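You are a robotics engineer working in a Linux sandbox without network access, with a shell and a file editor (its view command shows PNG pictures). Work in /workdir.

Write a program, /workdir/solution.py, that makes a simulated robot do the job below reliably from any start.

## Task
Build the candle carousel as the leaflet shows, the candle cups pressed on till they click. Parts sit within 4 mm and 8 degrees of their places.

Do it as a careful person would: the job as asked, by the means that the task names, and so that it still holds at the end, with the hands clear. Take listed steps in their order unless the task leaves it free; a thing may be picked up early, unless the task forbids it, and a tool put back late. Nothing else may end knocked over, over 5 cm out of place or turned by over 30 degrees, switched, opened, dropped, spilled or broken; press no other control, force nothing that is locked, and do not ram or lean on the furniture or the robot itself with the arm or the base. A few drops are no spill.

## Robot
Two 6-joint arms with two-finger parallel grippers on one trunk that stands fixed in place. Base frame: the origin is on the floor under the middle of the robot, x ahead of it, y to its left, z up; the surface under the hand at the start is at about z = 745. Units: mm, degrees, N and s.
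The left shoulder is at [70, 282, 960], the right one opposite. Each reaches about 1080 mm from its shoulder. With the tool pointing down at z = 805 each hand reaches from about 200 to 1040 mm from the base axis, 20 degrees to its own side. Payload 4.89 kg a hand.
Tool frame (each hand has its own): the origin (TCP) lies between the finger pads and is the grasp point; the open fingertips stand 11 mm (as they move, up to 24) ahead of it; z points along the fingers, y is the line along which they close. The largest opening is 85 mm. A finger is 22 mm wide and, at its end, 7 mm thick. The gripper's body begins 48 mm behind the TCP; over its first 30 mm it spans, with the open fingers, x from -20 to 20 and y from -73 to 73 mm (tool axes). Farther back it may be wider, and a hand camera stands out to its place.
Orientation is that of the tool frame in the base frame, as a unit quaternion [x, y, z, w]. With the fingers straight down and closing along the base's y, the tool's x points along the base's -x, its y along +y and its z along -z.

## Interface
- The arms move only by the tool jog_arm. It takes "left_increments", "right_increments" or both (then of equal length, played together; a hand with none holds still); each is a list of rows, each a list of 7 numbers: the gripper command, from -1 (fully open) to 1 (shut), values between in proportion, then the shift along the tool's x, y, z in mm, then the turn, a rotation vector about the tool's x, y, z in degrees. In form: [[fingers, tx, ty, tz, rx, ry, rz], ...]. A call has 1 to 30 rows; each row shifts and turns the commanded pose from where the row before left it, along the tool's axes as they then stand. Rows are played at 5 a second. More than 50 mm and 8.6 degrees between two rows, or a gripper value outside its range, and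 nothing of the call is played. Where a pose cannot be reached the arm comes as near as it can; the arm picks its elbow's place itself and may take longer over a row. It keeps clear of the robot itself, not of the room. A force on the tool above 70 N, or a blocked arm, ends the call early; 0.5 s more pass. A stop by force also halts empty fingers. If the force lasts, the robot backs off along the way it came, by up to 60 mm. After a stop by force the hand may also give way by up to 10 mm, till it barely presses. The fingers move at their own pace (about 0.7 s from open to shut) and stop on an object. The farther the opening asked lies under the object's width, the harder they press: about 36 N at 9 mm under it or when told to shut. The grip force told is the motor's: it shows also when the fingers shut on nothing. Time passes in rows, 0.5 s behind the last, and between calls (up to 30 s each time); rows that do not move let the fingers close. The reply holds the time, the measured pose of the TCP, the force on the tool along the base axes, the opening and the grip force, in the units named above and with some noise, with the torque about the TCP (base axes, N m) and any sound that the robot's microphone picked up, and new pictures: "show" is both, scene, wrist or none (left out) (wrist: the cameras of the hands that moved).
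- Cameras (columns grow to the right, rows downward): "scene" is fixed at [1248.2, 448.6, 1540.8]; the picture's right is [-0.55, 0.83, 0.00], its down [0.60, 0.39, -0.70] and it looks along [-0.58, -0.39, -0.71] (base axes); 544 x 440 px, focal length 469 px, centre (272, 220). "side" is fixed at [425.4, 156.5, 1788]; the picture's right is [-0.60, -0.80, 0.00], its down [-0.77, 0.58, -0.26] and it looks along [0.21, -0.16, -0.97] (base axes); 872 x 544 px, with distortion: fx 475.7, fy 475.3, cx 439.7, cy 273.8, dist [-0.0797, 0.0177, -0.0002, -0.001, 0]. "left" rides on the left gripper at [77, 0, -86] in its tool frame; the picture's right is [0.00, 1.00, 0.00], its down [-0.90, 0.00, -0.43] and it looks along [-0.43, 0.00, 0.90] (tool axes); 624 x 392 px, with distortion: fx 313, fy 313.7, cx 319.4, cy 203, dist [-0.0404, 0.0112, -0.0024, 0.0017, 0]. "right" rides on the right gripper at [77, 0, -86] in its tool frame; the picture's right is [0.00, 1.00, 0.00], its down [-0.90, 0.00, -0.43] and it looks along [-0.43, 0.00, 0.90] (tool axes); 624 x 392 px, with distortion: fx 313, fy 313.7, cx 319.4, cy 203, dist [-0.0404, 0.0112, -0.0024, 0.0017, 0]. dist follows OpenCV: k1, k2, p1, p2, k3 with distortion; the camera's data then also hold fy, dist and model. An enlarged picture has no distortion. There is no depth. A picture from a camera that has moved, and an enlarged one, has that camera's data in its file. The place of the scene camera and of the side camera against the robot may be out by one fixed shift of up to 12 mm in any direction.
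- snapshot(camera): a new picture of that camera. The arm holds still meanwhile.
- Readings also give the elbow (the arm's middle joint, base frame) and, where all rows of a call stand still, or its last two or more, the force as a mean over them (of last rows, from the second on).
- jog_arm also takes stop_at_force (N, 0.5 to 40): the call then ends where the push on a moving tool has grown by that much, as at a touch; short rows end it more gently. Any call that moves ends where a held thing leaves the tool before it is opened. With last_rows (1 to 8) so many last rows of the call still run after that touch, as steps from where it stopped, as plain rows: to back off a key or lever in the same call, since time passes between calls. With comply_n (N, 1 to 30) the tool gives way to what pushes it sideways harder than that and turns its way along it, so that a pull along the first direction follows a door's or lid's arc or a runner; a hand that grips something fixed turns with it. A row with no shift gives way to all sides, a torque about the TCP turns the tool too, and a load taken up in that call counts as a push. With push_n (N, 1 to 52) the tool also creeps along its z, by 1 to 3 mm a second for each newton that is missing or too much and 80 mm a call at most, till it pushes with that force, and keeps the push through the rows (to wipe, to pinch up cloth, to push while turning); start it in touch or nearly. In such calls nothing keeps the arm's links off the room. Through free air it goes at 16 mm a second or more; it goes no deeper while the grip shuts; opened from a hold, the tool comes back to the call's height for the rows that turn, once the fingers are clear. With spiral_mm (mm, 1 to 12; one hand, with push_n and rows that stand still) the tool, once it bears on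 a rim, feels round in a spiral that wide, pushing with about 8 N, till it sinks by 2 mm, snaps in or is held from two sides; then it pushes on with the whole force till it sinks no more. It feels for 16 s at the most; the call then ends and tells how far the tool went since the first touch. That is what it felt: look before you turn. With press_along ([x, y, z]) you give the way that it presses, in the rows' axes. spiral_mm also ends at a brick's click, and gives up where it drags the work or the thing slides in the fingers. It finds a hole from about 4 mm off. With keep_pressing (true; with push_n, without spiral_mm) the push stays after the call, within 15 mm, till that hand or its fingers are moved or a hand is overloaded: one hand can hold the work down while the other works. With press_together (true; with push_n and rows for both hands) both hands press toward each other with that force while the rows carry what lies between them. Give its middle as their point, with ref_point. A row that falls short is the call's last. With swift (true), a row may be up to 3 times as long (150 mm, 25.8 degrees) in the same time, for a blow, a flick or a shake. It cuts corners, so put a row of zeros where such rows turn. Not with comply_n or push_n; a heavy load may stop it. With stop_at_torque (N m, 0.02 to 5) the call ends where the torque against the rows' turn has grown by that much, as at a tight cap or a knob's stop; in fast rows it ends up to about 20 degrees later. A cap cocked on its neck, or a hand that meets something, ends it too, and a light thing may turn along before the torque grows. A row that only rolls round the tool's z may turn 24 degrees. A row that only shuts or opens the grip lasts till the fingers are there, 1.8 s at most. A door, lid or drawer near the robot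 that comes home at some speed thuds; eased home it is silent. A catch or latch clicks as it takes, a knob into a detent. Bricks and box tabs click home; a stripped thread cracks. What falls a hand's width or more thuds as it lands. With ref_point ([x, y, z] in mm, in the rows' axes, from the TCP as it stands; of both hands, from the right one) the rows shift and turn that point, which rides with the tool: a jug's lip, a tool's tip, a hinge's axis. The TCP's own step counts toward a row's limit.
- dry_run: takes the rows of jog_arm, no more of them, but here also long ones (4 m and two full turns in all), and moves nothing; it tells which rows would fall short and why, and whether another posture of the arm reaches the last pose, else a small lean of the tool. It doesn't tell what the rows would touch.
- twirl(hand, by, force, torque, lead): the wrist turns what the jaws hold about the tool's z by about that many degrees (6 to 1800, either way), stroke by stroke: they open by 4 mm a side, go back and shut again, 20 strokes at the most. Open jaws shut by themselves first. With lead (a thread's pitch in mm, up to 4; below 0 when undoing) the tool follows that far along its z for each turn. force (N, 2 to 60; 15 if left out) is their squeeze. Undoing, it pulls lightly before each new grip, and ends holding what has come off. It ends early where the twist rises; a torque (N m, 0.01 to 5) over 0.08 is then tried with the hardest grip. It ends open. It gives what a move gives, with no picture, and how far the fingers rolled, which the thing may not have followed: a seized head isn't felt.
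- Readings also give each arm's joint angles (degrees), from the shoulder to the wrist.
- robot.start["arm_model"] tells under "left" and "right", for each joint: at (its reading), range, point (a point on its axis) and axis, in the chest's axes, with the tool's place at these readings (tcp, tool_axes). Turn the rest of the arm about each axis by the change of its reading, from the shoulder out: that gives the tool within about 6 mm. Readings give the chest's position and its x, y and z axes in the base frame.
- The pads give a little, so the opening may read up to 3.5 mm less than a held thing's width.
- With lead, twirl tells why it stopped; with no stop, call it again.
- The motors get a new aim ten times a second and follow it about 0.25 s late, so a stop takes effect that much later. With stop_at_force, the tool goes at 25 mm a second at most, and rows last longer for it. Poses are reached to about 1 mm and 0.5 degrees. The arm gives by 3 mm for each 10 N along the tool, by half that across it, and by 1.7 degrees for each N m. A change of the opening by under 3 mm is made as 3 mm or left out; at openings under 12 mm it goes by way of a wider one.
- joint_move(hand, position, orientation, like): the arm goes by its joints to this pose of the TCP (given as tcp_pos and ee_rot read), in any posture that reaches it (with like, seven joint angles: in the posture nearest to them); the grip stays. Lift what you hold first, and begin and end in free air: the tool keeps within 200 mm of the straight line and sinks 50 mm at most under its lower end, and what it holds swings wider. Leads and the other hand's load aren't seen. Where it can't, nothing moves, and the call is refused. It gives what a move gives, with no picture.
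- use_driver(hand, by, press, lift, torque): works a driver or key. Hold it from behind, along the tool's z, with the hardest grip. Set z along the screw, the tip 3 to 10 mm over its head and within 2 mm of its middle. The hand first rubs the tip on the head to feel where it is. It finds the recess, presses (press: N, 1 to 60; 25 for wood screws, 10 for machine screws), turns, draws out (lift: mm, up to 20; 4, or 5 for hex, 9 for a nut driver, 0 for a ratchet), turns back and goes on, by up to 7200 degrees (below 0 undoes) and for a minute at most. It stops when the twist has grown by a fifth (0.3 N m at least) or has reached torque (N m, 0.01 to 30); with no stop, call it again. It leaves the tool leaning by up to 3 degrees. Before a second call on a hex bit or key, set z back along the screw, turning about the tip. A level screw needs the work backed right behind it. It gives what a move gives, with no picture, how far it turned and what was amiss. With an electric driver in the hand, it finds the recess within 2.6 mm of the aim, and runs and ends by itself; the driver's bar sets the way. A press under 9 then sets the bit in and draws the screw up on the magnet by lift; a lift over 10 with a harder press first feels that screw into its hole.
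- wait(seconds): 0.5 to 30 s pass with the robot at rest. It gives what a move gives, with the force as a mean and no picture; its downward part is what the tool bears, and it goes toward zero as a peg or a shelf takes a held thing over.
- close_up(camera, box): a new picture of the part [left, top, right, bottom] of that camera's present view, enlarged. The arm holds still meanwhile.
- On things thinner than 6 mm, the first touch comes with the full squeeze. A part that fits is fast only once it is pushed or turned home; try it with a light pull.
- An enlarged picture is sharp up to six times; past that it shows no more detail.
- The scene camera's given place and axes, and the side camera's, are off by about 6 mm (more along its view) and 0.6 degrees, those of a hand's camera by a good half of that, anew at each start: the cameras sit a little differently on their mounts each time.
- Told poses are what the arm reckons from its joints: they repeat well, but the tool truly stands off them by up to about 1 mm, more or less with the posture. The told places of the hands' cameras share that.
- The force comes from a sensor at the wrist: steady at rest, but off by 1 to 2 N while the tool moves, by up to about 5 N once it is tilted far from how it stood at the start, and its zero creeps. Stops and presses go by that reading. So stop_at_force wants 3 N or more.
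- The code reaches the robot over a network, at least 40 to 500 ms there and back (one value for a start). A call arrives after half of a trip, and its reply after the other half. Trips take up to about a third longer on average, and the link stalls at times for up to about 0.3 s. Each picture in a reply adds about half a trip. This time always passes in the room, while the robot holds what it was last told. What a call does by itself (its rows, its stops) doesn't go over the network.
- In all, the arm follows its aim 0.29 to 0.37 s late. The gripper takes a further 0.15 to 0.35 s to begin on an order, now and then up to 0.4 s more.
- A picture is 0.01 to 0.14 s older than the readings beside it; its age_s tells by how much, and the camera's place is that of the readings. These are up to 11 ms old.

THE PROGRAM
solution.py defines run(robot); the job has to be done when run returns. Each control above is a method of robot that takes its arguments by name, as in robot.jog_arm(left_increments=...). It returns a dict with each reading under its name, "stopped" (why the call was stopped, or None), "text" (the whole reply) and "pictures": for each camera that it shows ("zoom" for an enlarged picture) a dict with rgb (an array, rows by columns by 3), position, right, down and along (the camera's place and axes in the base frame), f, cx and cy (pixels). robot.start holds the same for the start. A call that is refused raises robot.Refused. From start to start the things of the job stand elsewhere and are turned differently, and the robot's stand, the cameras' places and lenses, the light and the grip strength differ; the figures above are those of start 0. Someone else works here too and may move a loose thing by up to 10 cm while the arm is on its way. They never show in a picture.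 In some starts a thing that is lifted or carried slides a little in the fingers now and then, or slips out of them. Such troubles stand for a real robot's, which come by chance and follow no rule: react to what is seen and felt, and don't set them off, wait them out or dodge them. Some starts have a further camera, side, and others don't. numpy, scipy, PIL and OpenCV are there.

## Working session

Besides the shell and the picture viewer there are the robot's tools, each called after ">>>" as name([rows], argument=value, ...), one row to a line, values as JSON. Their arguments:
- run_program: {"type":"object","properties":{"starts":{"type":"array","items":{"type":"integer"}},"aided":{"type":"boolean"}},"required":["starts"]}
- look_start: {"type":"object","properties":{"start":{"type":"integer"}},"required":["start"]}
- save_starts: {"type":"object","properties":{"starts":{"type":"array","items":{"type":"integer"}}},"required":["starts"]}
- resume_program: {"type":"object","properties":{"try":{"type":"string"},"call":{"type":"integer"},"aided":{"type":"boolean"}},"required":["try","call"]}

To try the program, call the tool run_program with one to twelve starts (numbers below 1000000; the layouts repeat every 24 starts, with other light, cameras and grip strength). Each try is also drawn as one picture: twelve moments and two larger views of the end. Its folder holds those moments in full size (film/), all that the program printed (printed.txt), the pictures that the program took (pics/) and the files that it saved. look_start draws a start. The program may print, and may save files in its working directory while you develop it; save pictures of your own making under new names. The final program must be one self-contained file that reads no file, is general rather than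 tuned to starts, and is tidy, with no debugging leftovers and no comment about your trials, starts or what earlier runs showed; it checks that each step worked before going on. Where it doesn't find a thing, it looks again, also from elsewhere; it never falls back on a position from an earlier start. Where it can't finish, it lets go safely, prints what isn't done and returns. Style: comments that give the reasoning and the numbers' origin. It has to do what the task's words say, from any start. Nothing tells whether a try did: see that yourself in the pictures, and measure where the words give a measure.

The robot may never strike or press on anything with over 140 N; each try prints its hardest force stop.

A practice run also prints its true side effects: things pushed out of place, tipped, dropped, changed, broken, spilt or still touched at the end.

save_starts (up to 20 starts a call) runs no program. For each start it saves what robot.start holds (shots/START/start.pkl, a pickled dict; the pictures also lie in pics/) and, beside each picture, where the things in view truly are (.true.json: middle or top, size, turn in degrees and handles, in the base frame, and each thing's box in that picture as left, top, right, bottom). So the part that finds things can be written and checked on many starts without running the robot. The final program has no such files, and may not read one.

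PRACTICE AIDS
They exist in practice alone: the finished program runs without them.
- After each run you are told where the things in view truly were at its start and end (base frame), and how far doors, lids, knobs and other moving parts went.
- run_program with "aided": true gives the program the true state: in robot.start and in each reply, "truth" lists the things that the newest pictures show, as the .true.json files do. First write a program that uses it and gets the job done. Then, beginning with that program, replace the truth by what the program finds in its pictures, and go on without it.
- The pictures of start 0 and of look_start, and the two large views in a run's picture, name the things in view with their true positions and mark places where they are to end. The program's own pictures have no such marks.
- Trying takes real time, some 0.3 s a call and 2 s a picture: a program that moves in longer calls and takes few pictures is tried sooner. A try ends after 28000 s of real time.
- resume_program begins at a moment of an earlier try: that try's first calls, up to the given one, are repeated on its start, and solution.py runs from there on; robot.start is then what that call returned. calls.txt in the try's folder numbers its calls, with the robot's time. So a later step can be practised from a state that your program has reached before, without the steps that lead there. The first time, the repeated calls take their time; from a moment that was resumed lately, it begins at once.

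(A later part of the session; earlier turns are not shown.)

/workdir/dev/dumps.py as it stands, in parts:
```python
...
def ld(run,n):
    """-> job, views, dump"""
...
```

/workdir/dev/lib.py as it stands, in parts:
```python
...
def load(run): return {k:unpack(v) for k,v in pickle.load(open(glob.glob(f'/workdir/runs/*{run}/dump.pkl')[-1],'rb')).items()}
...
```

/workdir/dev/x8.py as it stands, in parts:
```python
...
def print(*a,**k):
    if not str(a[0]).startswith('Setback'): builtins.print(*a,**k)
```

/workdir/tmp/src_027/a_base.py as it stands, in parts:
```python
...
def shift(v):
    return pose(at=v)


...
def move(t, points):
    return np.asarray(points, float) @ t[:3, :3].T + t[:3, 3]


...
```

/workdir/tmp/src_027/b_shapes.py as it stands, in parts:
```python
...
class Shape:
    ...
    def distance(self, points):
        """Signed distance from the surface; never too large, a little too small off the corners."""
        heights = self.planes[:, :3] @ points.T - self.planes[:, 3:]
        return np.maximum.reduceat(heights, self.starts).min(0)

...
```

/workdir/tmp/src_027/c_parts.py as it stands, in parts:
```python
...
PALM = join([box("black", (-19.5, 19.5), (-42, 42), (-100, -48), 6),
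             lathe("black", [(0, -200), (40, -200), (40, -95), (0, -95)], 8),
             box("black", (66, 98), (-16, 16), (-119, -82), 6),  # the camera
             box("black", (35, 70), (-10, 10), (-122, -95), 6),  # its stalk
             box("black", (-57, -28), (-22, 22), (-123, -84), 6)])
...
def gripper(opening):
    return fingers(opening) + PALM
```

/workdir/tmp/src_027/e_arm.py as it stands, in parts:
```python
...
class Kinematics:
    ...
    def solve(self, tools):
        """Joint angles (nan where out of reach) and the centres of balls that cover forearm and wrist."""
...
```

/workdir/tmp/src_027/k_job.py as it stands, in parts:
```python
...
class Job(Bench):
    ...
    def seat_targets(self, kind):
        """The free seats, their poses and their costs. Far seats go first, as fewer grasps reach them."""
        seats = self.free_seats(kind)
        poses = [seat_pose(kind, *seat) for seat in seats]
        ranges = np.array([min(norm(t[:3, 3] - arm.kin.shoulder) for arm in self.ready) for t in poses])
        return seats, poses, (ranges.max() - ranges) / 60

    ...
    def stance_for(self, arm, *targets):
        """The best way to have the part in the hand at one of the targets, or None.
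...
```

```bash
cd /workdir; cat dev/trace.py dev/dumps.py dev/t35.py dev/t50.py dev/t51.py dev/ed.py dev/build.py dev/smoke.sh dev/an.sh
```

```text
# ---- development tracing (not part of the final program)
import pickle, time, traceback
np.set_printoptions(precision=1,suppress=True,linewidth=200)
LOG=open('log.txt','w');T0=time.time();CLOCK=[0];DEPTH=[0];NV=[0]
def log(*a): print('%5.0f %4.0f'%(CLOCK[0],time.process_time()),' '*DEPTH[0],*a,file=LOG,flush=True)
def P(t): return f"{t[:3,3]}{np.degrees(rotvec(t))}"
def D(a,b): return offset(a,b)*[1,1,1,57.3,57.3,57.3]
def N(p): return f"{p.kind}{p.centre.round().astype(int)}t{angle_between(p.pose[:3,2],Z):.0f}"
def packv(v): return dict(jpg=cv2.imencode('.jpg',v.rgb,[cv2.IMWRITE_JPEG_QUALITY,95])[1],camera=v.camera,told=v.told,f=v.f,centre=v.centre,tool=v.tool,tint=v.tint,opening=getattr(v,'opening',0),held=getattr(v,'held',None))
def state(job):
    r=job.room;ix={id(p):k for k,p in enumerate(r.parts)}
    return dict(mat=r.mat,leaflet=r.leaflet.corners,clutter=r.clutter,parts=[(p.kind,p.pose,ix.get(id(p.parent)),p.seat) for p in r.parts],
        arms=[dict(name=a.name,at=a.at,aim=a.aim,mount=a.mount,bias=a.bias,tint=a.tint,opening=a.opening,asked=a.asked,ready=a in job.ready,active=a is job.active,way_out=a.way_out,
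        held=a.held and (a.held[0].kind,a.held[1],a.grasp.width,a.grasp.opening,a.held[0].pose)) for a in job.arms],regrasp=bool(job.active and job.active.held and job.active.held[0].regrasp))
def dump(tag,job,views=(),**k):
    NV[0]+=1;pickle.dump(dict(tag=tag,state=state(job),views=[packv(v) for v in views],**k),open('d%03d_%s.pkl'%(NV[0],tag),'wb'));return 'd%03d'%NV[0]
def patch(cls,name):
    def deco(f):
        old=getattr(cls,name)
        def new(*a,**k): return f(old,*a,**k)
        setattr(cls,name,new)
    return deco
def nest(cls,name,desc=lambda *a,**k:''):
    @patch(cls,name)
    def _(old,*a,**k):
        log('>',name,desc(*a,**k));DEPTH[0]+=1
        try: return old(*a,**k)
        except (Setback,Impasse) as e:
            if not getattr(e,'told',0): e.told=1;log('!!',type(e).__name__,e)
            raise
        finally: DEPTH[0]-=1
NCALL=[0]
@patch(Arm,'read')
def _(old,a,reply):
    old(a,reply);CLOCK[0]=reply.get('clock',0)
    extra=[l[:110] for l in a.text.split('\n') if not l.startswith(('left_','right_','chest','clock','left joints','right joints','stops so','hardest','head pan')) and l.strip() and 'as was asked' not in l]
    if extra and CLOCK[0]>0: log('   TEXT',' / '.join(extra))
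@patch(Arm,'look')
def _(old,a,points=None):
    v=old(a,points);v.opening=a.opening;v.held=a.held and (a.held[0].kind,a.held[1]);return v
@patch(Arm,'creep')
def _(old,a,goal,force=8.,step=5.):
    r=old(a,goal,force,step)
    if not r or step<5: log('creep',force,r,'off',D(a.at,goal),'F',a.force,'w',a.opening)
    return r
@patch(Arm,'go')
def _(old,a,goal,step=40.,**k):
    r=old(a,goal,step,**k)
    if step<5 and not k: log('go',r,'off',D(a.at,goal)[:3],'F',a.force,'w',a.opening)
    return r
@patch(Bench,'travel')
def _(old,j,arm,goal,opening=None):
    r=old(j,arm,goal,opening)
    if not r: log('no route',arm.name,P(arm.aim),'->',P(goal),dump('route',j,goal=goal,opening=opening))
    return r
@patch(Bench,'views_of')
def _(old,j,arm,points,count,*a,**k):
    r=old(j,arm,points,count,*a,**k)
    if len(r)<count: log('views',len(r),'of',count)
    return r
@patch(Bench,'calibrate')
def _(old,j,arm):
    old(j,arm);log('calibrated',arm.name,arm in j.ready,P(arm.mount),'bias',arm.bias,'base',P(j.base.pose))
@patch(Bench,'review')
def _(old,j,views,low,high,doubted=None):
    before={p:(N(p),p.pose) for p in j.loose()};d=dump('review',j,views,low=low,high=high,doubted=doubted and j.room.parts.index(doubted));old(j,views,low,high,doubted)
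    log('review',d,len(views),'gone',[v[0] for p,v in before.items() if p not in j.room.parts],'new',[N(p) for p in j.room.parts if p not in before and not p.parent and p is not j.base],
        'moved',[(N(p),D(p.pose,v[1]).round().tolist()) for p,v in before.items() if p in j.room.parts and np.max(np.abs(D(p.pose,v[1]))/[1,1,1,2,2,2])>2.5],'missing',j.missing())
@patch(Bench,'follow')
def _(old,j,thing,views,reach=3.):
    t=thing.pose;r=old(j,thing,views,reach)
    log('follow',thing.kind,r,D(thing.pose,t),'yaw %.0f'%heading((inv(j.base.pose)@thing.pose)[:3,0]),'' if r else dump('follow',j,views,thing=j.room.parts.index(thing)));return r
_sits=Bench.sits
def sits_(kind,t,seat):
    r=_sits(kind,t,seat)
    if norm(t[:3,3]-seat[:3,3])<15: log('sits',kind,r,P(inv(seat)@t))
    return r
Bench.sits=staticmethod(sits_)
@patch(Job,'check_hold')
def _(old,j,arm,*a):
    h=arm.held[1];v=old(j,arm,*a);w=View.__new__(View);w.__dict__={**v.__dict__,'blockers':v.blockers[:1]};p=arm.held[0]
    log('hold',D(arm.held[1],h),'sup %.2f'%support(p.shape,v.tool@arm.held[1],[w],slack=.35),'w',arm.opening,dump('hold',j,[v],was=h));return v
_plan=plan_move
def plan_move(room,part,options,handicaps,targets,*more):
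    t=time.process_time();r=_plan(room,part,options,handicaps,targets,*more)
    if r:
        g=r[1].grasp;log('plan',N(part),r[0].name,'ROUGH'*g.rough,'close',inv(g.hold)[:3,1],'dir',inv(g.hold)[:3,2],'cost %.1f'%g.cost,'tip',move(inv(g.hold),[0,0,fingertip(g.width)]),'w %.1f'%g.width,g.opening,'tilts %.0f %.0f'%tuple(angle_between(s.tool[:3,2],-Z) for s in r[1:]),'target',r[2].target,'of',len(targets),'%.1fs'%(time.process_time()-t))
    else: log('NO PLAN',N(part),len(targets),'%.1fs'%(time.process_time()-t))
    return r
_shove=plan_shove
def plan_shove(room,arms,part,random):
    t=time.process_time();p=_shove(room,arms,part,random)
    log('shove plan',p and (p[0].name,move(p[1],fingertip(0)*Z)-part.centre,p[1][:3,2],p[3]),'%.1fs'%(time.process_time()-t));return p
_rsu=right_side_up
def right_side_up(t,views,blockers):
    r=_rsu(t,views,blockers)
    if np.dot(r[:3,2],t[:3,2])<0: log('flip',t[:3,3],'to tilt %.0f'%angle_between(r[:3,2],Z))
    return r
nest(Job,'fetch',lambda j,k:k+' '+dump('fetch',j)+' call %d'%NCALL[0]);nest(Job,'insert',lambda j,a:a.name+' '+dump('insert',j)+' call %d'%NCALL[0]);nest(Job,'put_down',lambda j,a:dump('put',j)+' call %d'%NCALL[0])
nest(Job,'shove',lambda j,p:N(p)+' '+dump('shove',j));nest(Job,'recover',lambda j,s:str(s));nest(Bench,'inspect');nest(Bench,'search',lambda j,k:k);nest(Bench,'scan',lambda j,p,r,d=None:f'{p} {r}');nest(Bench,'get_bearings');nest(Bench,'find_base');nest(Job,'finish')
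@patch(Bench,'verify')
def _(old,j,part):
    r=old(j,part);log('verified' if r else 'NOT VERIFIED',N(part));return r
class Counting:
    def __init__(s,r): s.r=r;s.start=r.start;s.Refused=r.Refused
    def __getattr__(s,k):
        f=getattr(s.r,k)
        def g(*a,**kw): NCALL[0]+=1;return f(*a,**kw)
        return g
_run=run
def run(robot):
    pickle.dump({k:v for k,v in robot.start.items() if k in ('arm_model','chest position','chest axes')},open('start.pkl','wb'))
    try: _run(Counting(robot))
    except Exception: log(traceback.format_exc());print(traceback.format_exc()[-600:])
    log('END real %.0f'%(time.time()-T0))
from lib import *
from fake import Fake
def N(p): return f"{p.kind}{p.centre.round().astype(int)}t{angle_between(p.pose[:3,2],Z):.0f}"
def P(t): return f"{t[:3,3].round(1)}{np.degrees(rotvec(t)).round(1)}"
def DD(a,b): return (offset(a,b)*[1,1,1,57.3,57.3,57.3]).round(1)
def rundir(run): return sorted(glob.glob(f'/workdir/runs/{run}' if '_' in str(run) else f'/workdir/runs/*_start{run}'))[-1]
def unview(d):
    c=d['told'];rgb=cv2.imdecode(d['jpg'],1)
    v=View(dict(rgb=rgb,position=c[:3,3],right=c[:3,0],down=c[:3,1],along=c[:3,2],f=d['f'],cx=d['centre'][0],cy=d['centre'][1]));v.camera=d['camera'];v.tool=d['tool'];v.tint=d['tint']
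    v.blockers=[(fingers(round(d['opening'])),v.tool)]+([(SHAPES[d['held'][0]],v.tool@d['held'][1])] if d['held'] else []);return v
def ld(run,n):
    """-> job, views, dump"""
    rd=rundir(run);D=pickle.load(open(glob.glob(f'{rd}/d{n:03d}_*.pkl')[0],'rb'));S=D['state'];s=int(rd.split('start')[-1].split('_')[0])
    j=Job.__new__(Job);r=Fake(s%24)
    if os.path.exists(rd+'/start.pkl'): r.start.update(pickle.load(open(rd+'/start.pkl','rb')))
    j.arms=[Arm(r,h) for h in ('left','right')];j.room=room=Room(j.arms,S['mat']);j.random=np.random.default_rng(2)
    room.leaflet=hull('white',S['leaflet'],50);room.clutter=S['clutter']
    room.parts=[Thing(k,getshape(k),t) for k,t,_,_ in S['parts']]
    for p,(_,_,par,seat) in zip(room.parts,S['parts']): p.parent=None if par is None else room.parts[par];p.seat=seat
    j.base=room.base=room.parts[0];j.ready=[];j.active=None
    for a,d in zip(j.arms,S['arms']):
        for k in ('at','aim','mount','bias','tint','opening','asked','way_out'): setattr(a,k,d[k])
        r.r[a.name+'_tcp_pos']=a.aim[:3,3]-a.bias;r.r[a.name+'_ee_rot']=Rotation.from_matrix(a.aim[:3,:3]).as_quat();r.r[a.name+'_grip_width']=a.opening
        if d['ready']: j.ready.append(a)
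        if d['active']: j.active=a;a.out=True
        if d['held']: k,h,w,o,t=d['held'];a.held=(Thing(k,SHAPES[k],t),h);a.grasp=Grasp(h,w,o);a.held[0].regrasp=S['regrasp']
    return j,[unview(v) for v in D['views']],D
def show(j,views,out,items=None,cols=2,k=1,raw=False):
    ims=[]
    for v in views:
        if raw: ims.append(overlay(v,[],k=k));continue
        its=items if items is not None else j.room.blockers()
        im=overlay(v,its,blockers=(),k=k)
        ims.append(im)
    while len(ims)%cols: ims.append(np.zeros_like(ims[0]))
    h,w=ims[0].shape[:2];ims=[cv2.resize(i,(w,h)) for i in ims]
    cv2.imwrite('/workdir/tmp/'+out,np.vstack([np.hstack(ims[i:i+cols]) for i in range(0,len(ims),cols)]))
# kinematic dry run of the whole build, with perfect sight
from sets import *
import lib
TR=[];EV=[];WHAT=['']
def jog(s,path,opening=None,**o):
    if opening is not None:
        s.asked=opening
        s.opening=opening if opening>0 or not getattr(s,'next_w',0) else s.next_w
    if s.held:
        pts=np.array([t[:3,3] for t in [s.aim,*path]])
        for a,b in zip(pts,pts[1:]): TR.append((*(a+b)/2,norm(b-a),WHAT[0]))
    s.rows=getattr(s,'rows',0)+len(path)
    s.at=s.aim=path[-1];return True
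Arm.jog=jog
Arm.look=lambda s,p=None:None
lib.fit=lambda shape,g,*a,**k:g
lib.visible_edges=lambda *a,**k:([],[])
Bench.review=lambda *a,**k:None
Bench.follow=lambda *a,**k:True
Job.check_hold=lambda *a,**k:None
def ver(j,part):
    parent=part.parent;points = part.outline(12) if parent is j.base else np.vstack([part.outline(), parent.outline()])
    v=j.views_of(j.arm_for(part.centre),points,2,[part,parent])
    if len(v)<2: EV.append('verify views %d %s'%(len(v),part.kind))
    return True
Bench.verify=ver
Bench.inspect=lambda j:True
Bench.get_bearings=lambda j:None
def ph(j,arm,home,depth): arm.go(home@inv(arm.held[1]));return True
Job.push_home=ph
_pick=Job.pick
def pick(j,arm,part,st):
    WHAT[0]='lift';arm.next_w=st.grasp.width
    try: _pick(j,arm,part,st)
    finally: arm.next_w=0
Job.pick=pick
_ins=Job.insert
def ins(j,a): WHAT[0]='insert';return _ins(j,a)
Job.insert=ins
_put=Job.put_down
def put(j,arm):
    WHAT[0]='put';part=arm.held[0];was=move(inv(j.room.mat),arm.at[:3,3]);_put(j,arm);room=j.room
    if arm.held: return
    t=part.pose;kind=part.kind
    EV.append('put %s %s->%s'%(kind,was[:2].round(),move(inv(room.mat),part.centre)[:2].round()))
    rest=None
    if kind=='vane':
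        roll=np.degrees(np.arctan2(t[2,1],t[2,2]));rest=RESTS['vane'][0] if -55<roll<45 else turn(Y,-9)@turn(X,90*np.sign(roll)) if -125<roll<115 else RESTS['vane'][0]@turn(X,180)
        rest=turn(Z,heading(t[:3,0]))@rest
    elif t[2,2]>0.85: rest=np.eye(4)
    if rest is not None: c=part.centre;part.pose=shift(c-move(rest,part.shape.middle))@rest
    part.pose=shift((room.mat[2,3]-move(part.pose,part.shape.corners)[:,2].min())*Z)@part.pose
Job.put_down=put
_vo=Bench.views_of
def vo(j,arm,points,count,*a,**k):
    r=_vo(j,arm,points,count,*a,**k)
    if len(r)<min(count,2): EV.append('views %d/%d held %s'%(len(r),count,arm.held and arm.held[0].kind))
    return r
Bench.views_of=vo
def go(j,name):
    TR.clear();EV.clear();t0=time.time();room=j.room;j.active=j.ready[0];j.active.out=True
    for a in j.arms:
        t=heading(room.mat[:3,3]-a.kin.shoulder)*.3;a.at=a.aim=shift(a.kin.shoulder*[1,1,0]+ring(370,t,1080))@leaning(0,0,t);a.force=np.zeros(3);a.way_out=None
    lib.print=lambda *a:EV.append(' '.join(map(str,a)))
    try: j.build();j.finish()
    except Impasse as e: EV.append('IMPASSE %s %s'%(e,j.lacking()))
    P_=np.array([r[:4] for r in TR]);w=np.array([r[4] for r in TR]);L=move(inv(room.mat),P_[:,:3]);d=L[:,0]+195
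    risk=np.exp(-np.maximum(d,0)/(10+.25*L[:,2]))*P_[:,3]
    print(name,'loaded %.0f mm, risk %.0f (%s), min edge %.0f, rows %d, %.0fs'%(P_[:,3].sum(),risk.sum(),' '.join('%s %.0f'%(k,risk[w==k].sum()) for k in ('lift','insert','put')),d[w!='lift'].min(),sum(getattr(a,'rows',0) for a in j.arms),time.time()-t0),'|',' ; '.join(EV));sys.stdout.flush()
if __name__=='__main__':
    for s in map(int,sys.argv[1:]): go(layout(s),s)
from dumps import *
import resource
j,v,D=ld('027_start304',48);arm=j.active;room=j.room
seats,poses,pen=j.seat_targets('tree');st=j.stance_for(arm,poses,pen)
for k in (0,.5,1):
    t=shift(k*st.lift)@st.tool;q,b=arm.kin.solve(t[None]);print(P(t),t[:3,2],t[:3,0],q)
print(arm.kin.shoulder,arm.kin.upper,arm.kin.fore,arm.kin.link,arm.kin.hand,arm.kin.aside,arm.kin.limits);print(b[0].round())
j,v,D=ld('027_start296',89);arm=j.arms[1];room=j.room;g=D['goal']
print([ (a.name,a.out,P(a.at)) for a in j.arms]);print(room.gaps(arm,g[None],arm.opening),room.elbow_room(arm,g[None]),arm.kin.solve(g[None])[0])
j.arms[0].out=True;print(room.gaps(arm,g[None],arm.opening),room.route(arm,g) is not None)
from dumps import *
import resource,lib
def rss(): return resource.getrusage(resource.RUSAGE_SELF).ru_maxrss//1024
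resource.setrlimit(resource.RLIMIT_AS,(3500<<20,3500<<20))
_pm=plan_move
def pm(room,part,options,h,targets,*m):
    t=time.time();print('  plan_move',len(options),len(targets),flush=True,end=' ');r=_pm(room,part,options,h,targets,*m);print(r and (r[0].name,r[1].grasp.rough,'tilts %.0f %.0f'%tuple(angle_between(s.tool[:3,2],-Z) for s in r[1:])),'%.1fs'%(time.time()-t),rss(),'MB',flush=True);return r
lib.plan_move=pm
for a in sys.argv[1:]:
    r,n,kind=a.split(':');j,v,D=ld(r,int(n))
    for part in j.loose(kind): print(N(part),rss());j.plan(part)
def sub(f,a,b):
    f='/workdir/src/'+f;s=open(f).read();assert s.count(a)==1,(f,a,s.count(a));open(f,'w').write(s.replace(a,b))
import sys,glob
src=''.join(open(f).read() for f in sorted(glob.glob('/workdir/src/*.py')))
for f in sys.argv[1:]: src+='\n\n'+open(f).read()
open('/workdir/solution.py','w').write(src)
#!/bin/bash
# runs solution.py against the kinematic stand-in (grey pictures): it must end tidily with "Not done"
cd /workdir/tmp; OMP_NUM_THREADS=1 python3 - <<'E'
import sys,runpy
sys.path.insert(0,'/workdir/dev')
from fake import Fake
runpy.run_path('/workdir/solution.py')['run'](Fake(0))
E
#!/bin/bash
# anomalies of a run
for d in /workdir/runs/$1_start*; do echo "=== $d"; grep -E '!!|no route|NOT VERIFIED|views [0-9]|TEXT|put_down|follow (base|cup|turntable|hub) False|sits .* False|search|Traceback|Error' $d/log.txt | grep -v "snap\|click" | cut -c1-${2:-150} | head -${3:-24}; tail -1 $d/log.txt; done
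```

```bash
cd /workdir; grep -n -B6 -A8 "robot's body" runs/027_start304/log.txt | cut -c1-260 | head -80; grep -l "robot's body" runs/*/log.txt; cat dev/sets.py | head -60
```

```text
133-  761   75   review d046 3 gone [] new [] moved [] missing {}
134-  761   76   plan tree[ 789 -270  763]t104 right  close [-0.  1.  0.] dir [-1.   0.  -0.3] cost 3.7 tip [-3.8  0.  14.8] w 21.8 35 tilts 29 74 target 0 of 1 1.2s
135-  772   76   creep 6 True off [-0.5 -0.5  0.1 -0.1 -0.2  0.1] F [1.2 0.1 0.5] w 35.9
136-  778   76   hold [-0.2  0.2  0.1 -0.   0.6  0.1] sup 0.78 w 21.5 d047
137-  778   76  > insert right d048 call 407
138-  787   78   follow turntable True [ 0.2  0.1 -0.1  0.1  0.2  0. ] yaw 62 
139:  793   78      TEXT right hand out of reach, approached as far as the arm can: row 17 (row 17: the arm would meet the robot's body
140:  795   78      TEXT right hand out of reach, approached as far as the arm can: row 2 (row 2: the arm would meet the robot's body; 
141-  795   78   creep 8.0 False off [ 0.1  5.5 62.9  4.2  0.3 -1.2] F [ 3.2 -1.  -1.3] w 21.5
142-  795   78   !! Setback something is in the hand's way
143-  795   78  > recover something is in the hand's way
144:  796   78      TEXT right hand out of reach, approached as far as the arm can: row 1 (row 1: the arm would meet the robot's body; 
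145-  796   78   > inspect 
146-  809   79    follow base True [-0.2 -0.3 -0.   0.  -0.  -0. ] yaw -0 
147-  809   82    follow turntable True [ 0.1 -0.1  0.1  0.4 -0.3  0.5] yaw 62 
148-  809   82    sits tree True [ 0.4  0.  -0.6][ 0.5  0.2 -8.5]
149-  809   82    sits tree True [0.1 0.1 0.2][ 0.1 -0.2 -6.3]
150-  809   82   > scan [762.6   1.1 828.1] 130
151-  820   83    review d049 3 gone [] new [] moved [('candle[820 371 784]t4', [-0.0, 2.0, -0.0, 4.0, -2.0, 15.0])] missing {}
152-  820   83  > insert right d050 call 428
153-  827   85   follow turntable True [-0.   0.   0.3 -0.5  0.2 -0.6] yaw 62 
154:  835   85      TEXT right hand out of reach, approached as far as the arm can: row 23 (row 23: the arm would meet the robot's body
155-  835   85   !! Setback the right arm was stopped on its way
156-  835   85  > recover the right arm was stopped on its way
157-  838   85   > inspect 
158-  853   86    follow base True [-0.   0.1 -0.   0.  -0.   0.1] yaw -0 
159-  853   88    follow turntable True [ 0.   0.1 -0.3  0.4 -0.3  0.3] yaw 62 
160-  853   89    sits tree True [ 0.3  0.1 -0.4][ 0.9  0.  -7.6]
161-  853   89    sits tree True [ 0.1 -0.   0.2][ 0.2 -0.3 -9.1]
162-  853   89   > scan [763.1 -46.9 918.4] 130
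163-  864   89    review d051 3 gone [] new [] moved [('candle[882 126 783]t7', [1.0, 4.0, -3.0, 7.0, -2.0, 5.0])] missing {}
164-  864   89  > insert right d052 call 448
165-  871   92   follow turntable True [ 0.1 -0.   0.2 -0.3  0.3 -0.4] yaw 61 
166:  878   92      TEXT right hand out of reach, approached as far as the arm can: row 17 (row 17: the arm would meet the robot's body
167:  879   92      TEXT right hand out of reach, approached as far as the arm can: row 1 (row 1: the arm would meet the robot's body; 
168-  879   92   creep 8.0 False off [ 0.   6.5 67.2  4.5  0.7 -1. ] F [ 2.6 -1.2 -1.5] w 21.5
169-  879   92   !! Setback something is in the hand's way
170-  879   92  > recover something is in the hand's way
171-  880   92   > inspect 
172-  894   93    follow base True [ 0.1 -0.2 -0.   0.  -0.  -0. ] yaw -0 
173-  894   95    follow turntable True [-0.  -0.  -0.2  0.3 -0.3  0.5] yaw 62 
174-  894   96    sits tree True [ 0.3  0.1 -0.5][ 0.9  0.2 -8.1]
175-  894   96    sits tree True [0.1 0.1 0.2][ 0.3 -0.2 -8.5]
176-  894   96   > scan [762.5   1.2 828.2] 130
177-  906   96    review d053 3 gone [] new [] moved [('candle[820 370 784]t7', [-0.0, 1.0, -0.0, 3.0, -1.0, 14.0])] missing {}
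178-  906   96  > insert right d054 call 469
179-  913   99   follow turntable True [ 0.   0.3 -0.1 -0.2  0.4 -0.2] yaw 62 
180:  921   99      TEXT right hand out of reach, approached as far as the arm can: row 23 (row 23: the arm would meet the robot's body
181-  921   99   !! Setback the right arm was stopped on its way
182-  921   99  > recover the right arm was stopped on its way
183-  924   99   > inspect 
184-  939  100    follow base True [ 0.1  0.3 -0.   0.  -0.  -0. ] yaw 0 
185-  939  102    follow turntable True [-0.1 -0.4  0.1  0.3 -0.4  0.1] yaw 62 
186-  939  103    sits tree True [ 0.5  0.2 -0.6][ 0.6  0.2 -7.9]
187-  939  103    sits tree True [0.2 0.1 0.1][ 0.2  0.  -8.9]
188-  939  103   > scan [762.9 -43.6 917.9] 130
--
195-  972  104   review d060 3 gone [] new [] moved [] missing {}
196-  972  105   plan tree[ 790 -270  763]t104 right  close [-0.  1.  0.] dir [-1.   0.  -0.3] cost 3.6 tip [-4.8  0.  14.6] w 21.8 35 tilts 29 74 target 0 of 1 0.7s
197-  981  105   creep 6 True off [-0.2 -0.3  0.4  0.2 -0.2 -0.2] F [ 1.2  0.2 -0.4] w 35.5
198-  987  105   hold [-0.2  0.3 -0.4 -0.   0.1  0. ] sup 0.82 w 21.5 d061
199-  987  105  > insert right d062 call 509
200-  994  108   follow turntable True [-0.1  0.   0.1 -0.4  0.4 -0.3] yaw 62 
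201: 1001  108      TEXT right hand out of reach, approached as far as the arm can: row 18 (row 18: the arm would meet the robot's body
202: 1003  108      TEXT right hand out of reach, approached as far as the arm can: row 2 (row 2: the arm would meet the robot's body; 
203- 1003  108   creep 8.0 False off [ 0.6  6.9 63.3  4.7  0.5 -1. ] F [ 3.1 -1.3 -1.2] w 21.5
204- 1003  108   !! Setback something is in the hand's way
205- 1003  108  > recover something is in the hand's way
206- 1004  108   > inspect 
207- 1017  109    follow base True [ 0.  -0.1 -0.   0.  -0.  -0. ] yaw 0 
208- 1017  111    follow turntable True [ 0.2 -0.  -0.2  0.5 -0.4  0.7] yaw 62 
209- 1017  111    sits tree True [ 0.2 -0.  -0.4][ 0.5  0.2 -9.6]
210- 1017  112    sits tree True [0.  0.1 0.2][ 0.2 -0.1 -8.3]
211- 1017  112   > scan [763.2   0.4 827.5] 130
212- 1026  112    review d063 3 gone [] new [] moved [('candle[881 125 784]t5', [-1.0, -2.0, 1.0, -1.0, -1.0, 12.0])] missing {}
213- 1026  112  > insert right d064 call 530
214- 1033  115   follow turntable True [-0.3  0.1  0.3 -0.5  0.4 -0.5] yaw 62 
215: 1041  115      TEXT right hand out of reach, approached as far as the arm can: row 18 (row 18: the arm would meet the robot's body
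216: 1042  115      TEXT right hand out of reach, approached as far as the arm can: row 1 (row 1: the arm would meet the robot's body; 
217- 1042  115   creep 8.0 False off [ 0.6  6.3 67.8  4.5  0.6 -0.7] F [ 3.4 -1.2 -1.7] w 21.5
runs/027_start304/log.txt
from dumps import *
SETS={}
for d in sorted(glob.glob('/workdir/runs/01[789]_*')):
    f=glob.glob(d+'/d*_final.pkl')
    if f: SETS[int(d.split('start')[-1])]=(os.path.basename(d),int(os.path.basename(f[0])[1:4]))
for s in (1,3,19,22): SETS[s]=('016_start%d'%s,2)
def layout(s): return ld(*SETS[s])[0]
def check(s,j):
    out=[]
    for o in truth(s):
        k=KIND[o['name']];c=[p for p in j.room.parts if p.kind==k];f=min(c,key=lambda f:norm(tcentre(k,f.pose)-o['centre']),default=None)
        d=norm(tcentre(k,f.pose)-o['centre']) if f is not None else 999
        if d>10: out.append(f"MISSING {k} {o['centre']} tilt {o['tilt']}");continue
        tilt=angle_between(f.pose[:3,2],Z)
        if d>2.2 or abs(tilt-o['tilt'])>4: out.append(f"poor {N(f)} d {d:.1f} true tilt {o['tilt']}")
    return out
if __name__=='__main__':
    for s in sorted(SETS):
        j=layout(s);print(s,j.missing(),check(s,j),'cups',[N(p) for p in j.loose('cup') if angle_between(p.pose[:3,2],Z)>6])
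```

```bash
cd /workdir; cat src/c_parts.py src/g_layout.py
```

```text
# ---------------------------------------------------------------------------------------------
# The kit, the workplace and the gripper. Sizes were measured in enlarged pictures. A part's
# origin is the middle of its underside, as it sits in the carousel, with z up.
# ---------------------------------------------------------------------------------------------

def peg(colour, radius, foot, top):
    return lathe(colour, [(0, foot), (radius, foot), (radius, top - 1), (radius - 1, top), (0, top)])


def tab(foot):
    """The flat peg that takes a vane: 7.5 x 4 mm, 12 high, tapered at the top."""
    return hull("wood", corners((-3.75, 3.75), (-2, 2), (foot, foot + 10))
                + corners((-2.9, 2.9), (-1.2, 1.2), [foot + 11.6]))


def make_vane():
    """A block with an upright slot, and a blade along x that is pitched by 28 degrees."""
    block = box("beige", (-7.55, 7.55), (-5.55, 5.55), (0, 15))
    mouths = []
    for z, normal, x, y in ((15, Z, 4.05, 2.1), (0, -Z, 4.8, 2.9)):  # The lower mouth has a lead-in.
        rim = np.array([(x, y, z), (-x, y, z), (-x, -y, z), (x, -y, z)])
        mouths += [edge_rows(along(a, b, 1.0), unit(b - a), normal, normal, 1)
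                   for a, b in zip(rim, np.roll(rim, 1, 0))]
    block = Shape(block.solids, block.coats, np.vstack([block.edges, *mouths]), block.skin, block.paint)
    outline = [(7.55, 5.2), (53.9, 17), (56.8, 16.7), (59.3, 15.1), (63.2, 8.9), (65.2, 2.9)]
    blade = hull("beige", [p for x, y in outline for p in corners([x], (-y, y), (-0.85, 0.85))])
    return block + blade.placed(shift(8 * Z) @ turn(X, 28))


PIN_CIRCLE, PEG_CIRCLE, TAB_CIRCLE = 74.0, 33.0, 37.0
BASE_TOP, BUSH_TOP, COLLAR_TOP = 17.9, 39.8, 27.3
SOCKET = [(2.6, 1.4), (4, 0)]  # The chamfered mouth of the hole that goes over a 5 mm peg.

BASE = join([
    lathe("brown", [(0, 0), (93, 0), (93, 10.7), (88, 13.4), (88, BASE_TOP), (0, BASE_TOP)], 3),
    lathe("brass", [(0, BASE_TOP), (8.95, BASE_TOP), (8.95, 38.8), (7.95, BUSH_TOP), (4.1, BUSH_TOP),
                    (2.7, 38.4), (2.7, BASE_TOP)]),
    around(peg("brass", 2.92, BASE_TOP, 23.8), PIN_CIRCLE, 3)])

SHAPES = {
    "cup": lathe("brass", [(3, 1.4), (4.4, 0), (12.45, 0), (12.45, 4.9), (10.5, 7.05), (10.5, 21), (8.7, 21),
                           (7.25, 19.3), (7.25, 9), (0, 9)]),
    "spindle": lathe("steel", [(0, 0), (1.5, 0), (2.5, 1.5), (2.5, 137), (1, 140), (0, 140)])
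    + lathe("brass", [(2.5, 24.2), (7.95, 24.2), (7.95, COLLAR_TOP), (2.5, COLLAR_TOP)]),
    "turntable": lathe("white", [*SOCKET, (46, 0), (46.9, 1), (46.9, 5), (45.9, 6), (9, 6), (9, 23), (8, 24),
                                 (2.6, 24), (2.6, 2)], 2) + around(peg("wood", 2.4, 6, 14.9), PEG_CIRCLE, 3),
    "tree": lathe("wood", [*SOCKET, (8.5, 0), (8.5, 12), (0, 12)])
    + lathe("green", [(8.5, 12), (10.9, 12), (10.9, 20), (8, 24.3), (9.7, 24.9), (5.2, 34.1), (7.1, 34.9),
                      (0.55, 49), (0, 49)]),
    "candle": lathe("red", [(0, 0), (5.9, 0), (6.95, 1.1), (6.95, 45.9), (2.95, 54.9), (0.8, 56), (0, 56)])
    + lathe("white", [(0, 56), (0.8, 56), (0.8, 61.8), (0, 61.8)]),
    "hub": join([lathe("brown", [*SOCKET, (45, 0), (45.85, 0.9), (45.85, 5), (44.9, 6), (9.9, 6), (9.9, 23.5),
                                 (9.4, 24), (2.4, 24)], 2),
                 peg("brass", 2.4, 24, 32), around(tab(6), TAB_CIRCLE, 6)]),
    "vane": make_vane(),
    "finial": lathe("brass", [*SOCKET, (8.3, 0), (9, 0.7), (9, 11), (4.65, 14.1), (7.25, 19.2), (0.55, 32), (0, 32)]),
}

KIT = {"cup": 3, "spindle": 1, "turntable": 1, "tree": 3, "candle": 3, "hub": 1, "vane": 6, "finial": 1}
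PEG_PERIOD = {"turntable": 120, "hub": 60}

RING = lathe("wood", [(7.3, 0), (14.2, 0), (14.2, 10), (8.3, 10), (7.3, 9), (7.3, 0)])
STAND = box("wood", (-9, 9), (-8, 8), (0, 10)) + tab(10)
HOLDER = lathe("wood", [(0, 0), (9.5, 0), (9.5, 18), (4, 18), (4, 0)])

# The workplace, in the frame of the cutting mat: the origin is the middle of its top, x points away
# from the robot. The empty stands and rings are fixed to the mat; the table stands between two walls.
MAT_THICKNESS = 9.0
TABLE_HEIGHT = 745.0
BASE_ON_MAT = shift([20, 0, 0])
MAT = box("teal", (-150, 150), (-420, 420), (-MAT_THICKNESS, 0), 6)
FIXTURES = ([(RING, shift([-35, y, 0])) for y in (135, 185, 235)]
            + [(STAND, shift([45, side * y, 0])) for side in (-1, 1) for y in (150, 220, 290)]
            + [(HOLDER, shift([-25, -135, 0]))])
TABLE = box("white", (-195, 700), (-590, 570), (-50, -MAT_THICKNESS), 100)
WALLS = join([box("white", (-1500, 900), (-900, -582), (-800, 1200), 200),
              box("white", (-420, 900), (558, 900), (-800, 1200), 200),
              box("white", (-1500, -420), (650, 900), (-800, 1200), 200)])


def fingertip(opening):
    """How far the fingertips stand ahead of the TCP; they swing on links 57.2 mm long."""
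    return -33 + np.sqrt(57.2 ** 2 - (opening / 2 - 5.5) ** 2)


PAD = box("black", (-11, 11), (0, 7.5), (-38, 0), 3)
FINGER = join([PAD, hull("black", corners((-7.5, 7.5), [7.5], (-2, -38)) + corners((-7.5, 7.5), [14], (-6, -38)), 3)])
PALM = join([box("black", (-19.5, 19.5), (-42, 42), (-100, -48), 6),
             lathe("black", [(0, -200), (40, -200), (40, -95), (0, -95)], 8),
             box("black", (66, 98), (-16, 16), (-119, -82), 6),  # the camera
             box("black", (35, 70), (-10, 10), (-122, -95), 6),  # its stalk
             box("black", (-57, -28), (-22, 22), (-123, -84), 6)])


@functools.lru_cache(None)
def fingers(opening):
    """Both fingers with their links, in the tool's frame."""
    y, z = opening / 2, fingertip(opening)
    links = [(y, z - 38), (y + 17, z - 35), (y + 33, z - 44), (y + 33, z - 52),
             (65 + opening / 12, -68 - opening / 4), (58, -80 - opening / 6), (8, -60)]
    side = FINGER.placed(shift([0, y, z])) + hull("black", [(x, *p) for p in links for x in (-19.5, 19.5)], 4)
    return side + side.placed(turn(Z, 180))


@functools.lru_cache(None)
def gripper(opening):
    return fingers(opening) + PALM


# ---------------------------------------------------------------------------------------------
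# Finding the mat and the leaflet, and how a hand camera truly sits.
# ---------------------------------------------------------------------------------------------

def whole_view(picture):
    """A view from a camera's whole picture, with the lens distortion taken out."""
    if picture.get("dist") is None:
        return View(picture)
    lens, plain = (np.array([[picture["f"], 0, picture["cx"]], [0, fy, picture["cy"]], [0, 0, 1]])
                   for fy in (picture.get("fy", picture["f"]), picture["f"]))
    return View({**picture, "rgb": cv2.undistort(picture["rgb"], lens, np.array(picture["dist"]), None, plain)})


def find_mat(views):
    """The mat's pose to about 10 mm, or None: a teal oblong with the base near its middle, in a plan of the room."""
    cell, height = 8.0, TABLE_HEIGHT + MAT_THICKNESS
    plan = np.array(corners(np.arange(-300, 1600, cell), np.arange(-1300, 1300, cell), [height]))
    teal = np.zeros(len(plan), bool)
    for view in views:
        light, red, blue = sample(tones(cv2.blur(view.rgb, (3, 3))), view.project(plan)).T
        teal |= view.sees(plan) & (red < -0.12) & (np.abs(blue) < -0.45 * red) & (light < 5.05)
    plan = plan.reshape(len(np.unique(plan[:, 0])), -1, 3)
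    steps = np.arange(-62, 63) * cell
    best, found = 0.25 * np.prod(2 * MAT.high[:2] / cell), None
    for yaw in np.arange(-90, 90, 1.5):
        local = move(turn(Z, -yaw), corners(steps, steps, [0]))
        outside = np.max(np.abs(local[:, :2]) - MAT.high[:2], 1)
        wanted = np.where((outside < 0) & (norm(local - BASE_ON_MAT[:3, 3]) > BASE.high[0]), 1.0, -1.0) * (outside < 40)
        score = cv2.filter2D(teal.reshape(plan.shape[:2]).astype(np.float32), -1, wanted.reshape(len(steps), -1),
                             borderType=cv2.BORDER_CONSTANT)
        if score.max() > best:
            best, found = score.max(), shift(plan.reshape(-1, 3)[score.argmax()]) @ turn(Z, yaw)
    return found


def fit_mount(base, doubt, views):
    """How a hand camera sits on its mount, and where the base is, from views of the base.

    The base stands still while the hand turns about it, so only the true mount agrees with all views.
    doubt: how many mm the base's given height may be out.
    """
    guess, prior, mount = base, belief((15, 15, doubt), (0.1, 0.1, 5)), np.eye(4)
    for view in views:
        view.camera = view.told
    for reach in (18, 14, 10, 7, 5, 5, 3, 3, 2, 2, 1.2, 1.2, 0.7, 0.7, 0.5):
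        info, pull = np.zeros((12, 12)), np.zeros(12)
        info[:6, :6], info[6:, 6:] = prior, belief(4, 0.5)
        pull[:6], pull[6:] = prior @ offset(guess, base), info[6:, 6:] @ offset(np.eye(4), mount)
        for view in views:
            pivot, rot = base[:3, 3], view.camera[:3, :3]
            h, g = edge_terms(*visible_edges(BASE, base, view), base, view, reach, pivot)
            # Moving the camera looks the same as moving the base the other way.
            effect = np.block([[rot, -skew(pivot - view.eye) @ rot], [np.zeros((3, 3)), rot]])
            rows = np.hstack([np.eye(6), -effect])
            info, pull = info + rows.T @ h @ rows, pull + rows.T @ g
        step = np.linalg.solve(info, pull)
        base = nudged(base, step[:6], base[:3, 3])
        mount = mount @ nudged(np.eye(4), step[6:], np.zeros(3))
        for view in views:
            view.camera = view.told @ mount
    return mount, base


def stereo_points(a, b):
    """Where the features that two views share lie in space."""
    sift = cv2.SIFT_create(contrastThreshold=0.02)
    (spots_a, looks_a), (spots_b, looks_b) = (sift.detectAndCompute(cv2.cvtColor(v.rgb, cv2.COLOR_RGB2GRAY), None)
                                              for v in (a, b))
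    if min(len(spots_a), len(spots_b)) < 2:
        return np.zeros((0, 3))
    pairs = np.array([(spots_a[m.queryIdx].pt, spots_b[m.trainIdx].pt)
                      for m, second in cv2.BFMatcher().knnMatch(looks_a, looks_b, k=2)
                      if m.distance < 0.8 * second.distance]).reshape(-1, 2, 2)
    u, v = a.rays(pairs[:, 0]), b.rays(pairs[:, 1])
    square = np.cross(u, v)
    depth = np.sum(np.cross(b.eye - a.eye, v) * square, 1) / np.maximum(norm(square) ** 2, 1e-9)
    meet = np.abs(unit(square) @ (b.eye - a.eye)) < 1.5
    return (a.eye + depth[:, None] * u)[meet & (depth > 0)]


def find_leaflet(views, mat):
    """The room that the leaflet and its easel take up, or None. Its print gives points on its plane."""
    found = [stereo_points(*two) for two in itertools.combinations(views, 2)]
    points = move(inv(mat), np.vstack([np.zeros((0, 3)), *found]))
    points = points[np.all((points > [140, -450, 15]) & (points < [550, 450, 300]), 1)]
    if len(points) < 60:
        return None
    a, b, c = points[np.random.default_rng(0).integers(len(points), size=(3, 200))]
    normals = unit(np.cross(b - a, c - a))
    flat = np.abs(normals @ points.T - np.sum(normals * a, 1, keepdims=True)) < 3
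    flat &= np.abs(normals[:, 2:] - 0.5) < 0.3  # The easel leans back, so its normal points a little upward.
    points = points[flat[flat.sum(1).argmax()]]
    if len(points) < 50:
        return None
    middle = points.mean(0)
    normal = np.linalg.svd(points - middle, full_matrices=False)[2][2]
    side = unit(np.cross(Z, normal))
    up = np.cross(normal, side) * np.sign(np.cross(normal, side)[2])
    foot = middle - up * (middle[2] + MAT_THICKNESS) / up[2]
    # The sheet is 420 mm wide and reaches 305 mm up the slope; the print ends 10 mm short of its sides.
    first, last = np.percentile((points - foot) @ side, [0.5, 99.5])
    ends = (min(last + 10 - 420, first - 10), max(first - 10 + 420, last + 10))
    section = [0 * Z, 305 * up, 200 * unit(up * [1, 1, 0])]
    return hull("white", [foot + end * side + p for end in ends for p in section], 50).placed(mat)
```

```bash
cd /workdir/dev; export OMP_NUM_THREADS=1 OPENBLAS_NUM_THREADS=1; cat > t52.py <<'E'
from dumps import *
j,v,D=ld('027_start304',48);arm=j.active;room=j.room
seats,poses,pen=j.seat_targets('tree');st=j.stance_for(arm,poses,pen)
print(arm.kin.link,arm.kin.hand,arm.kin.aside,st.lift)
def selfgap(arm,t,op=22):
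    q,b=arm.kin.solve(t[None]);b=b[0]
    fore=np.array([b[0]+k*(b[8]-b[0]) for k in np.linspace(0,1,30)])
    return q[0].round(),gripper(op).distance(move(inv(t),fore)).min().round(),PALM.distance(move(inv(t),fore)).argmin()
for h in (0,30,63,90,120):
    t=shift([0,0,h])@st.tool;print(h,*selfgap(arm,t))
# all tool poses in dumps
import collections
out=[]
for f in glob.glob('/workdir/runs/02[4567]_*/d*_hold.pkl'):
    S=pickle.load(open(f,'rb'))['state']
    for a,d in zip(j.arms,S['arms']):
        if d['active']:
            q,g,k=selfgap(a,d['at']);out.append((g,k,a.name,q.tolist(),f[14:]))
out.sort(key=lambda r:r[0])
for r in out[:25]: print(r)
print(len(out))
out.sort(key=lambda r:-abs(r[3][4]-90))
for r in out[:25]: print(r)
E
python3 t52.py
```

```text
99.93855199782864 241.99955500002596 133.9273110469483 [ 0.  0. 90.]
0 [  38.   69.   63.  160.  161. -120.] 62.0 29
30 [  38.   66.   64.  158.  161. -120.] 62.0 29
63 [  38.   63.   65.  155.  161. -120.] 62.0 29
90 [  38.   61.   65.  153.  161. -120.] 62.0 29
120 [  38.   58.   65.  151.  161. -120.] 62.0 29
(np.float64(24.0), np.int64(29), 'left', [24.0, 69.0, 42.0, 69.0, 146.0, -43.0], '026_start292/d030_hold.pkl')
(np.float64(32.0), np.int64(29), 'left', [9.0, 72.0, 30.0, 79.0, 137.0, -51.0], '025_start274/d024_hold.pkl')
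(np.float64(40.0), np.int64(29), 'left', [13.0, 66.0, 40.0, 68.0, 131.0, -24.0], '025_start264/d026_hold.pkl')
(np.float64(40.0), np.int64(29), 'left', [13.0, 68.0, 37.0, 65.0, 131.0, -22.0], '025_start264/d016_hold.pkl')
(np.float64(40.0), np.int64(29), 'right', [38.0, 74.0, 31.0, 69.0, 161.0, -54.0], '026_start308/d046_hold.pkl')
(np.float64(42.0), np.int64(29), 'right', [37.0, 72.0, 35.0, 77.0, 161.0, 121.0], '025_start265/d049_hold.pkl')
(np.float64(50.0), np.int64(29), 'left', [11.0, 68.0, 36.0, 65.0, 125.0, -36.0], '026_start288/d021_hold.pkl')
(np.float64(52.0), np.int64(29), 'right', [38.0, 71.0, 39.0, 82.0, 161.0, -61.0], '026_start297/d046_hold.pkl')
(np.float64(55.0), np.int64(29), 'left', [19.0, 48.0, 76.0, 124.0, 122.0, -33.0], '026_start292/d114_hold.pkl')
(np.float64(61.0), np.int64(29), 'left', [10.0, 55.0, 51.0, 97.0, 119.0, -79.0], '026_start303/d090_hold.pkl')
(np.float64(66.0), np.int64(29), 'right', [31.0, 45.0, 98.0, 180.0, 137.0, 89.0], '025_start267/d227_hold.pkl')
(np.float64(67.0), np.int64(29), 'left', [4.0, 36.0, 90.0, 124.0, 120.0, 95.0], '025_start264/d054_hold.pkl')
(np.float64(68.0), np.int64(29), 'left', [4.0, 36.0, 90.0, 123.0, 120.0, 95.0], '026_start288/d036_hold.pkl')
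(np.float64(69.0), np.int64(29), 'left', [30.0, 62.0, 100.0, 222.0, 143.0, -155.0], '025_start274/d040_hold.pkl')
(np.float64(70.0), np.int64(29), 'left', [17.0, 41.0, 93.0, 157.0, 123.0, -11.0], '027_start300/d090_hold.pkl')
(np.float64(71.0), np.int64(29), 'left', [4.0, 55.0, 59.0, 131.0, 113.0, -20.0], '027_start305/d088_hold.pkl')
(np.float64(71.0), np.int64(29), 'left', [38.0, 63.0, 48.0, 118.0, 134.0, -99.0], '027_start298/d056_hold.pkl')
(np.float64(71.0), np.int64(29), 'left', [19.0, 51.0, 98.0, 183.0, 137.0, 81.0], '027_start290/d086_hold.pkl')
(np.float64(71.0), np.int64(29), 'left', [38.0, 64.0, 46.0, 115.0, 135.0, -99.0], '027_start295/d076_hold.pkl')
(np.float64(71.0), np.int64(29), 'left', [38.0, 64.0, 46.0, 116.0, 134.0, -99.0], '025_start271/d118_hold.pkl')
(np.float64(72.0), np.int64(29), 'right', [2.0, 43.0, 81.0, 139.0, 112.0, -23.0], '027_start296/d069_hold.pkl')
(np.float64(73.0), np.int64(29), 'left', [13.0, 58.0, 54.0, 127.0, 113.0, -16.0], '027_start295/d109_hold.pkl')
(np.float64(73.0), np.int64(29), 'right', [26.0, 60.0, 104.0, 221.0, 142.0, -153.0], '026_start302/d114_hold.pkl')
(np.float64(74.0), np.int64(29), 'left', [14.0, 56.0, 92.0, 174.0, 152.0, -118.0], '026_start309/d061_hold.pkl')
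(np.float64(74.0), np.int64(29), 'right', [26.0, 60.0, 104.0, 221.0, 141.0, -153.0], '025_start267/d236_hold.pkl')
995
(np.float64(40.0), np.int64(29), 'right', [38.0, 74.0, 31.0, 69.0, 161.0, -54.0], '026_start308/d046_hold.pkl')
(np.float64(42.0), np.int64(29), 'right', [37.0, 72.0, 35.0, 77.0, 161.0, 121.0], '025_start265/d049_hold.pkl')
(np.float64(52.0), np.int64(29), 'right', [38.0, 71.0, 39.0, 82.0, 161.0, -61.0], '026_start297/d046_hold.pkl')
(np.float64(150.0), np.int64(23), 'right', [0.0, 68.0, 43.0, 68.0, 22.0, 46.0], '025_start271/d098_hold.pkl')
(np.float64(74.0), np.int64(29), 'left', [14.0, 56.0, 92.0, 174.0, 152.0, -118.0], '026_start309/d061_hold.pkl')
(np.float64(24.0), np.int64(29), 'left', [24.0, 69.0, 42.0, 69.0, 146.0, -43.0], '026_start292/d030_hold.pkl')
(np.float64(80.0), np.int64(29), 'left', [15.0, 48.0, 96.0, 170.0, 146.0, -120.0], '025_start265/d072_hold.pkl')
(np.float64(69.0), np.int64(29), 'left', [30.0, 62.0, 100.0, 222.0, 143.0, -155.0], '025_start274/d040_hold.pkl')
(np.float64(73.0), np.int64(29), 'right', [26.0, 60.0, 104.0, 221.0, 142.0, -153.0], '026_start302/d114_hold.pkl')
(np.float64(74.0), np.int64(29), 'right', [26.0, 60.0, 104.0, 221.0, 141.0, -153.0], '025_start267/d236_hold.pkl')
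(np.float64(32.0), np.int64(29), 'left', [9.0, 72.0, 30.0, 79.0, 137.0, -51.0], '025_start274/d024_hold.pkl')
(np.float64(66.0), np.int64(29), 'right', [31.0, 45.0, 98.0, 180.0, 137.0, 89.0], '025_start267/d227_hold.pkl')
(np.float64(71.0), np.int64(29), 'left', [19.0, 51.0, 98.0, 183.0, 137.0, 81.0], '027_start290/d086_hold.pkl')
(np.float64(134.0), np.int64(29), 'right', [4.0, 47.0, 61.0, 108.0, 43.0, 92.0], '027_start300/d072_hold.pkl')
(np.float64(134.0), np.int64(29), 'right', [-6.0, 46.0, 110.0, 201.0, 44.0, 144.0], '025_start267/d062_hold.pkl')
(np.float64(71.0), np.int64(29), 'left', [38.0, 64.0, 46.0, 115.0, 135.0, -99.0], '027_start295/d076_hold.pkl')
(np.float64(132.0), np.int64(29), 'right', [-7.0, 49.0, 99.0, 194.0, 45.0, 128.0], '025_start267/d068_hold.pkl')
(np.float64(71.0), np.int64(29), 'left', [38.0, 63.0, 48.0, 118.0, 134.0, -99.0], '027_start298/d056_hold.pkl')
(np.float64(71.0), np.int64(29), 'left', [38.0, 64.0, 46.0, 116.0, 134.0, -99.0], '025_start271/d118_hold.pkl')
(np.float64(79.0), np.int64(29), 'right', [18.0, 59.0, 111.0, 232.0, 134.0, -159.0], '025_start267/d234_hold.pkl')
(np.float64(131.0), np.int64(29), 'right', [-10.0, 50.0, 116.0, 210.0, 46.0, 144.0], '025_start267/d085_hold.pkl')
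(np.float64(40.0), np.int64(29), 'left', [13.0, 66.0, 40.0, 68.0, 131.0, -24.0], '025_start264/d026_hold.pkl')
(np.float64(40.0), np.int64(29), 'left', [13.0, 68.0, 37.0, 65.0, 131.0, -22.0], '025_start264/d016_hold.pkl')
(np.float64(124.0), np.int64(29), 'right', [13.0, 50.0, 66.0, 94.0, 50.0, 58.0], '025_start265/d077_hold.pkl')
(np.float64(98.0), np.int64(29), 'left', [14.0, 54.0, 64.0, 89.0, 129.0, 49.0], '026_start299/d098_hold.pkl')
```

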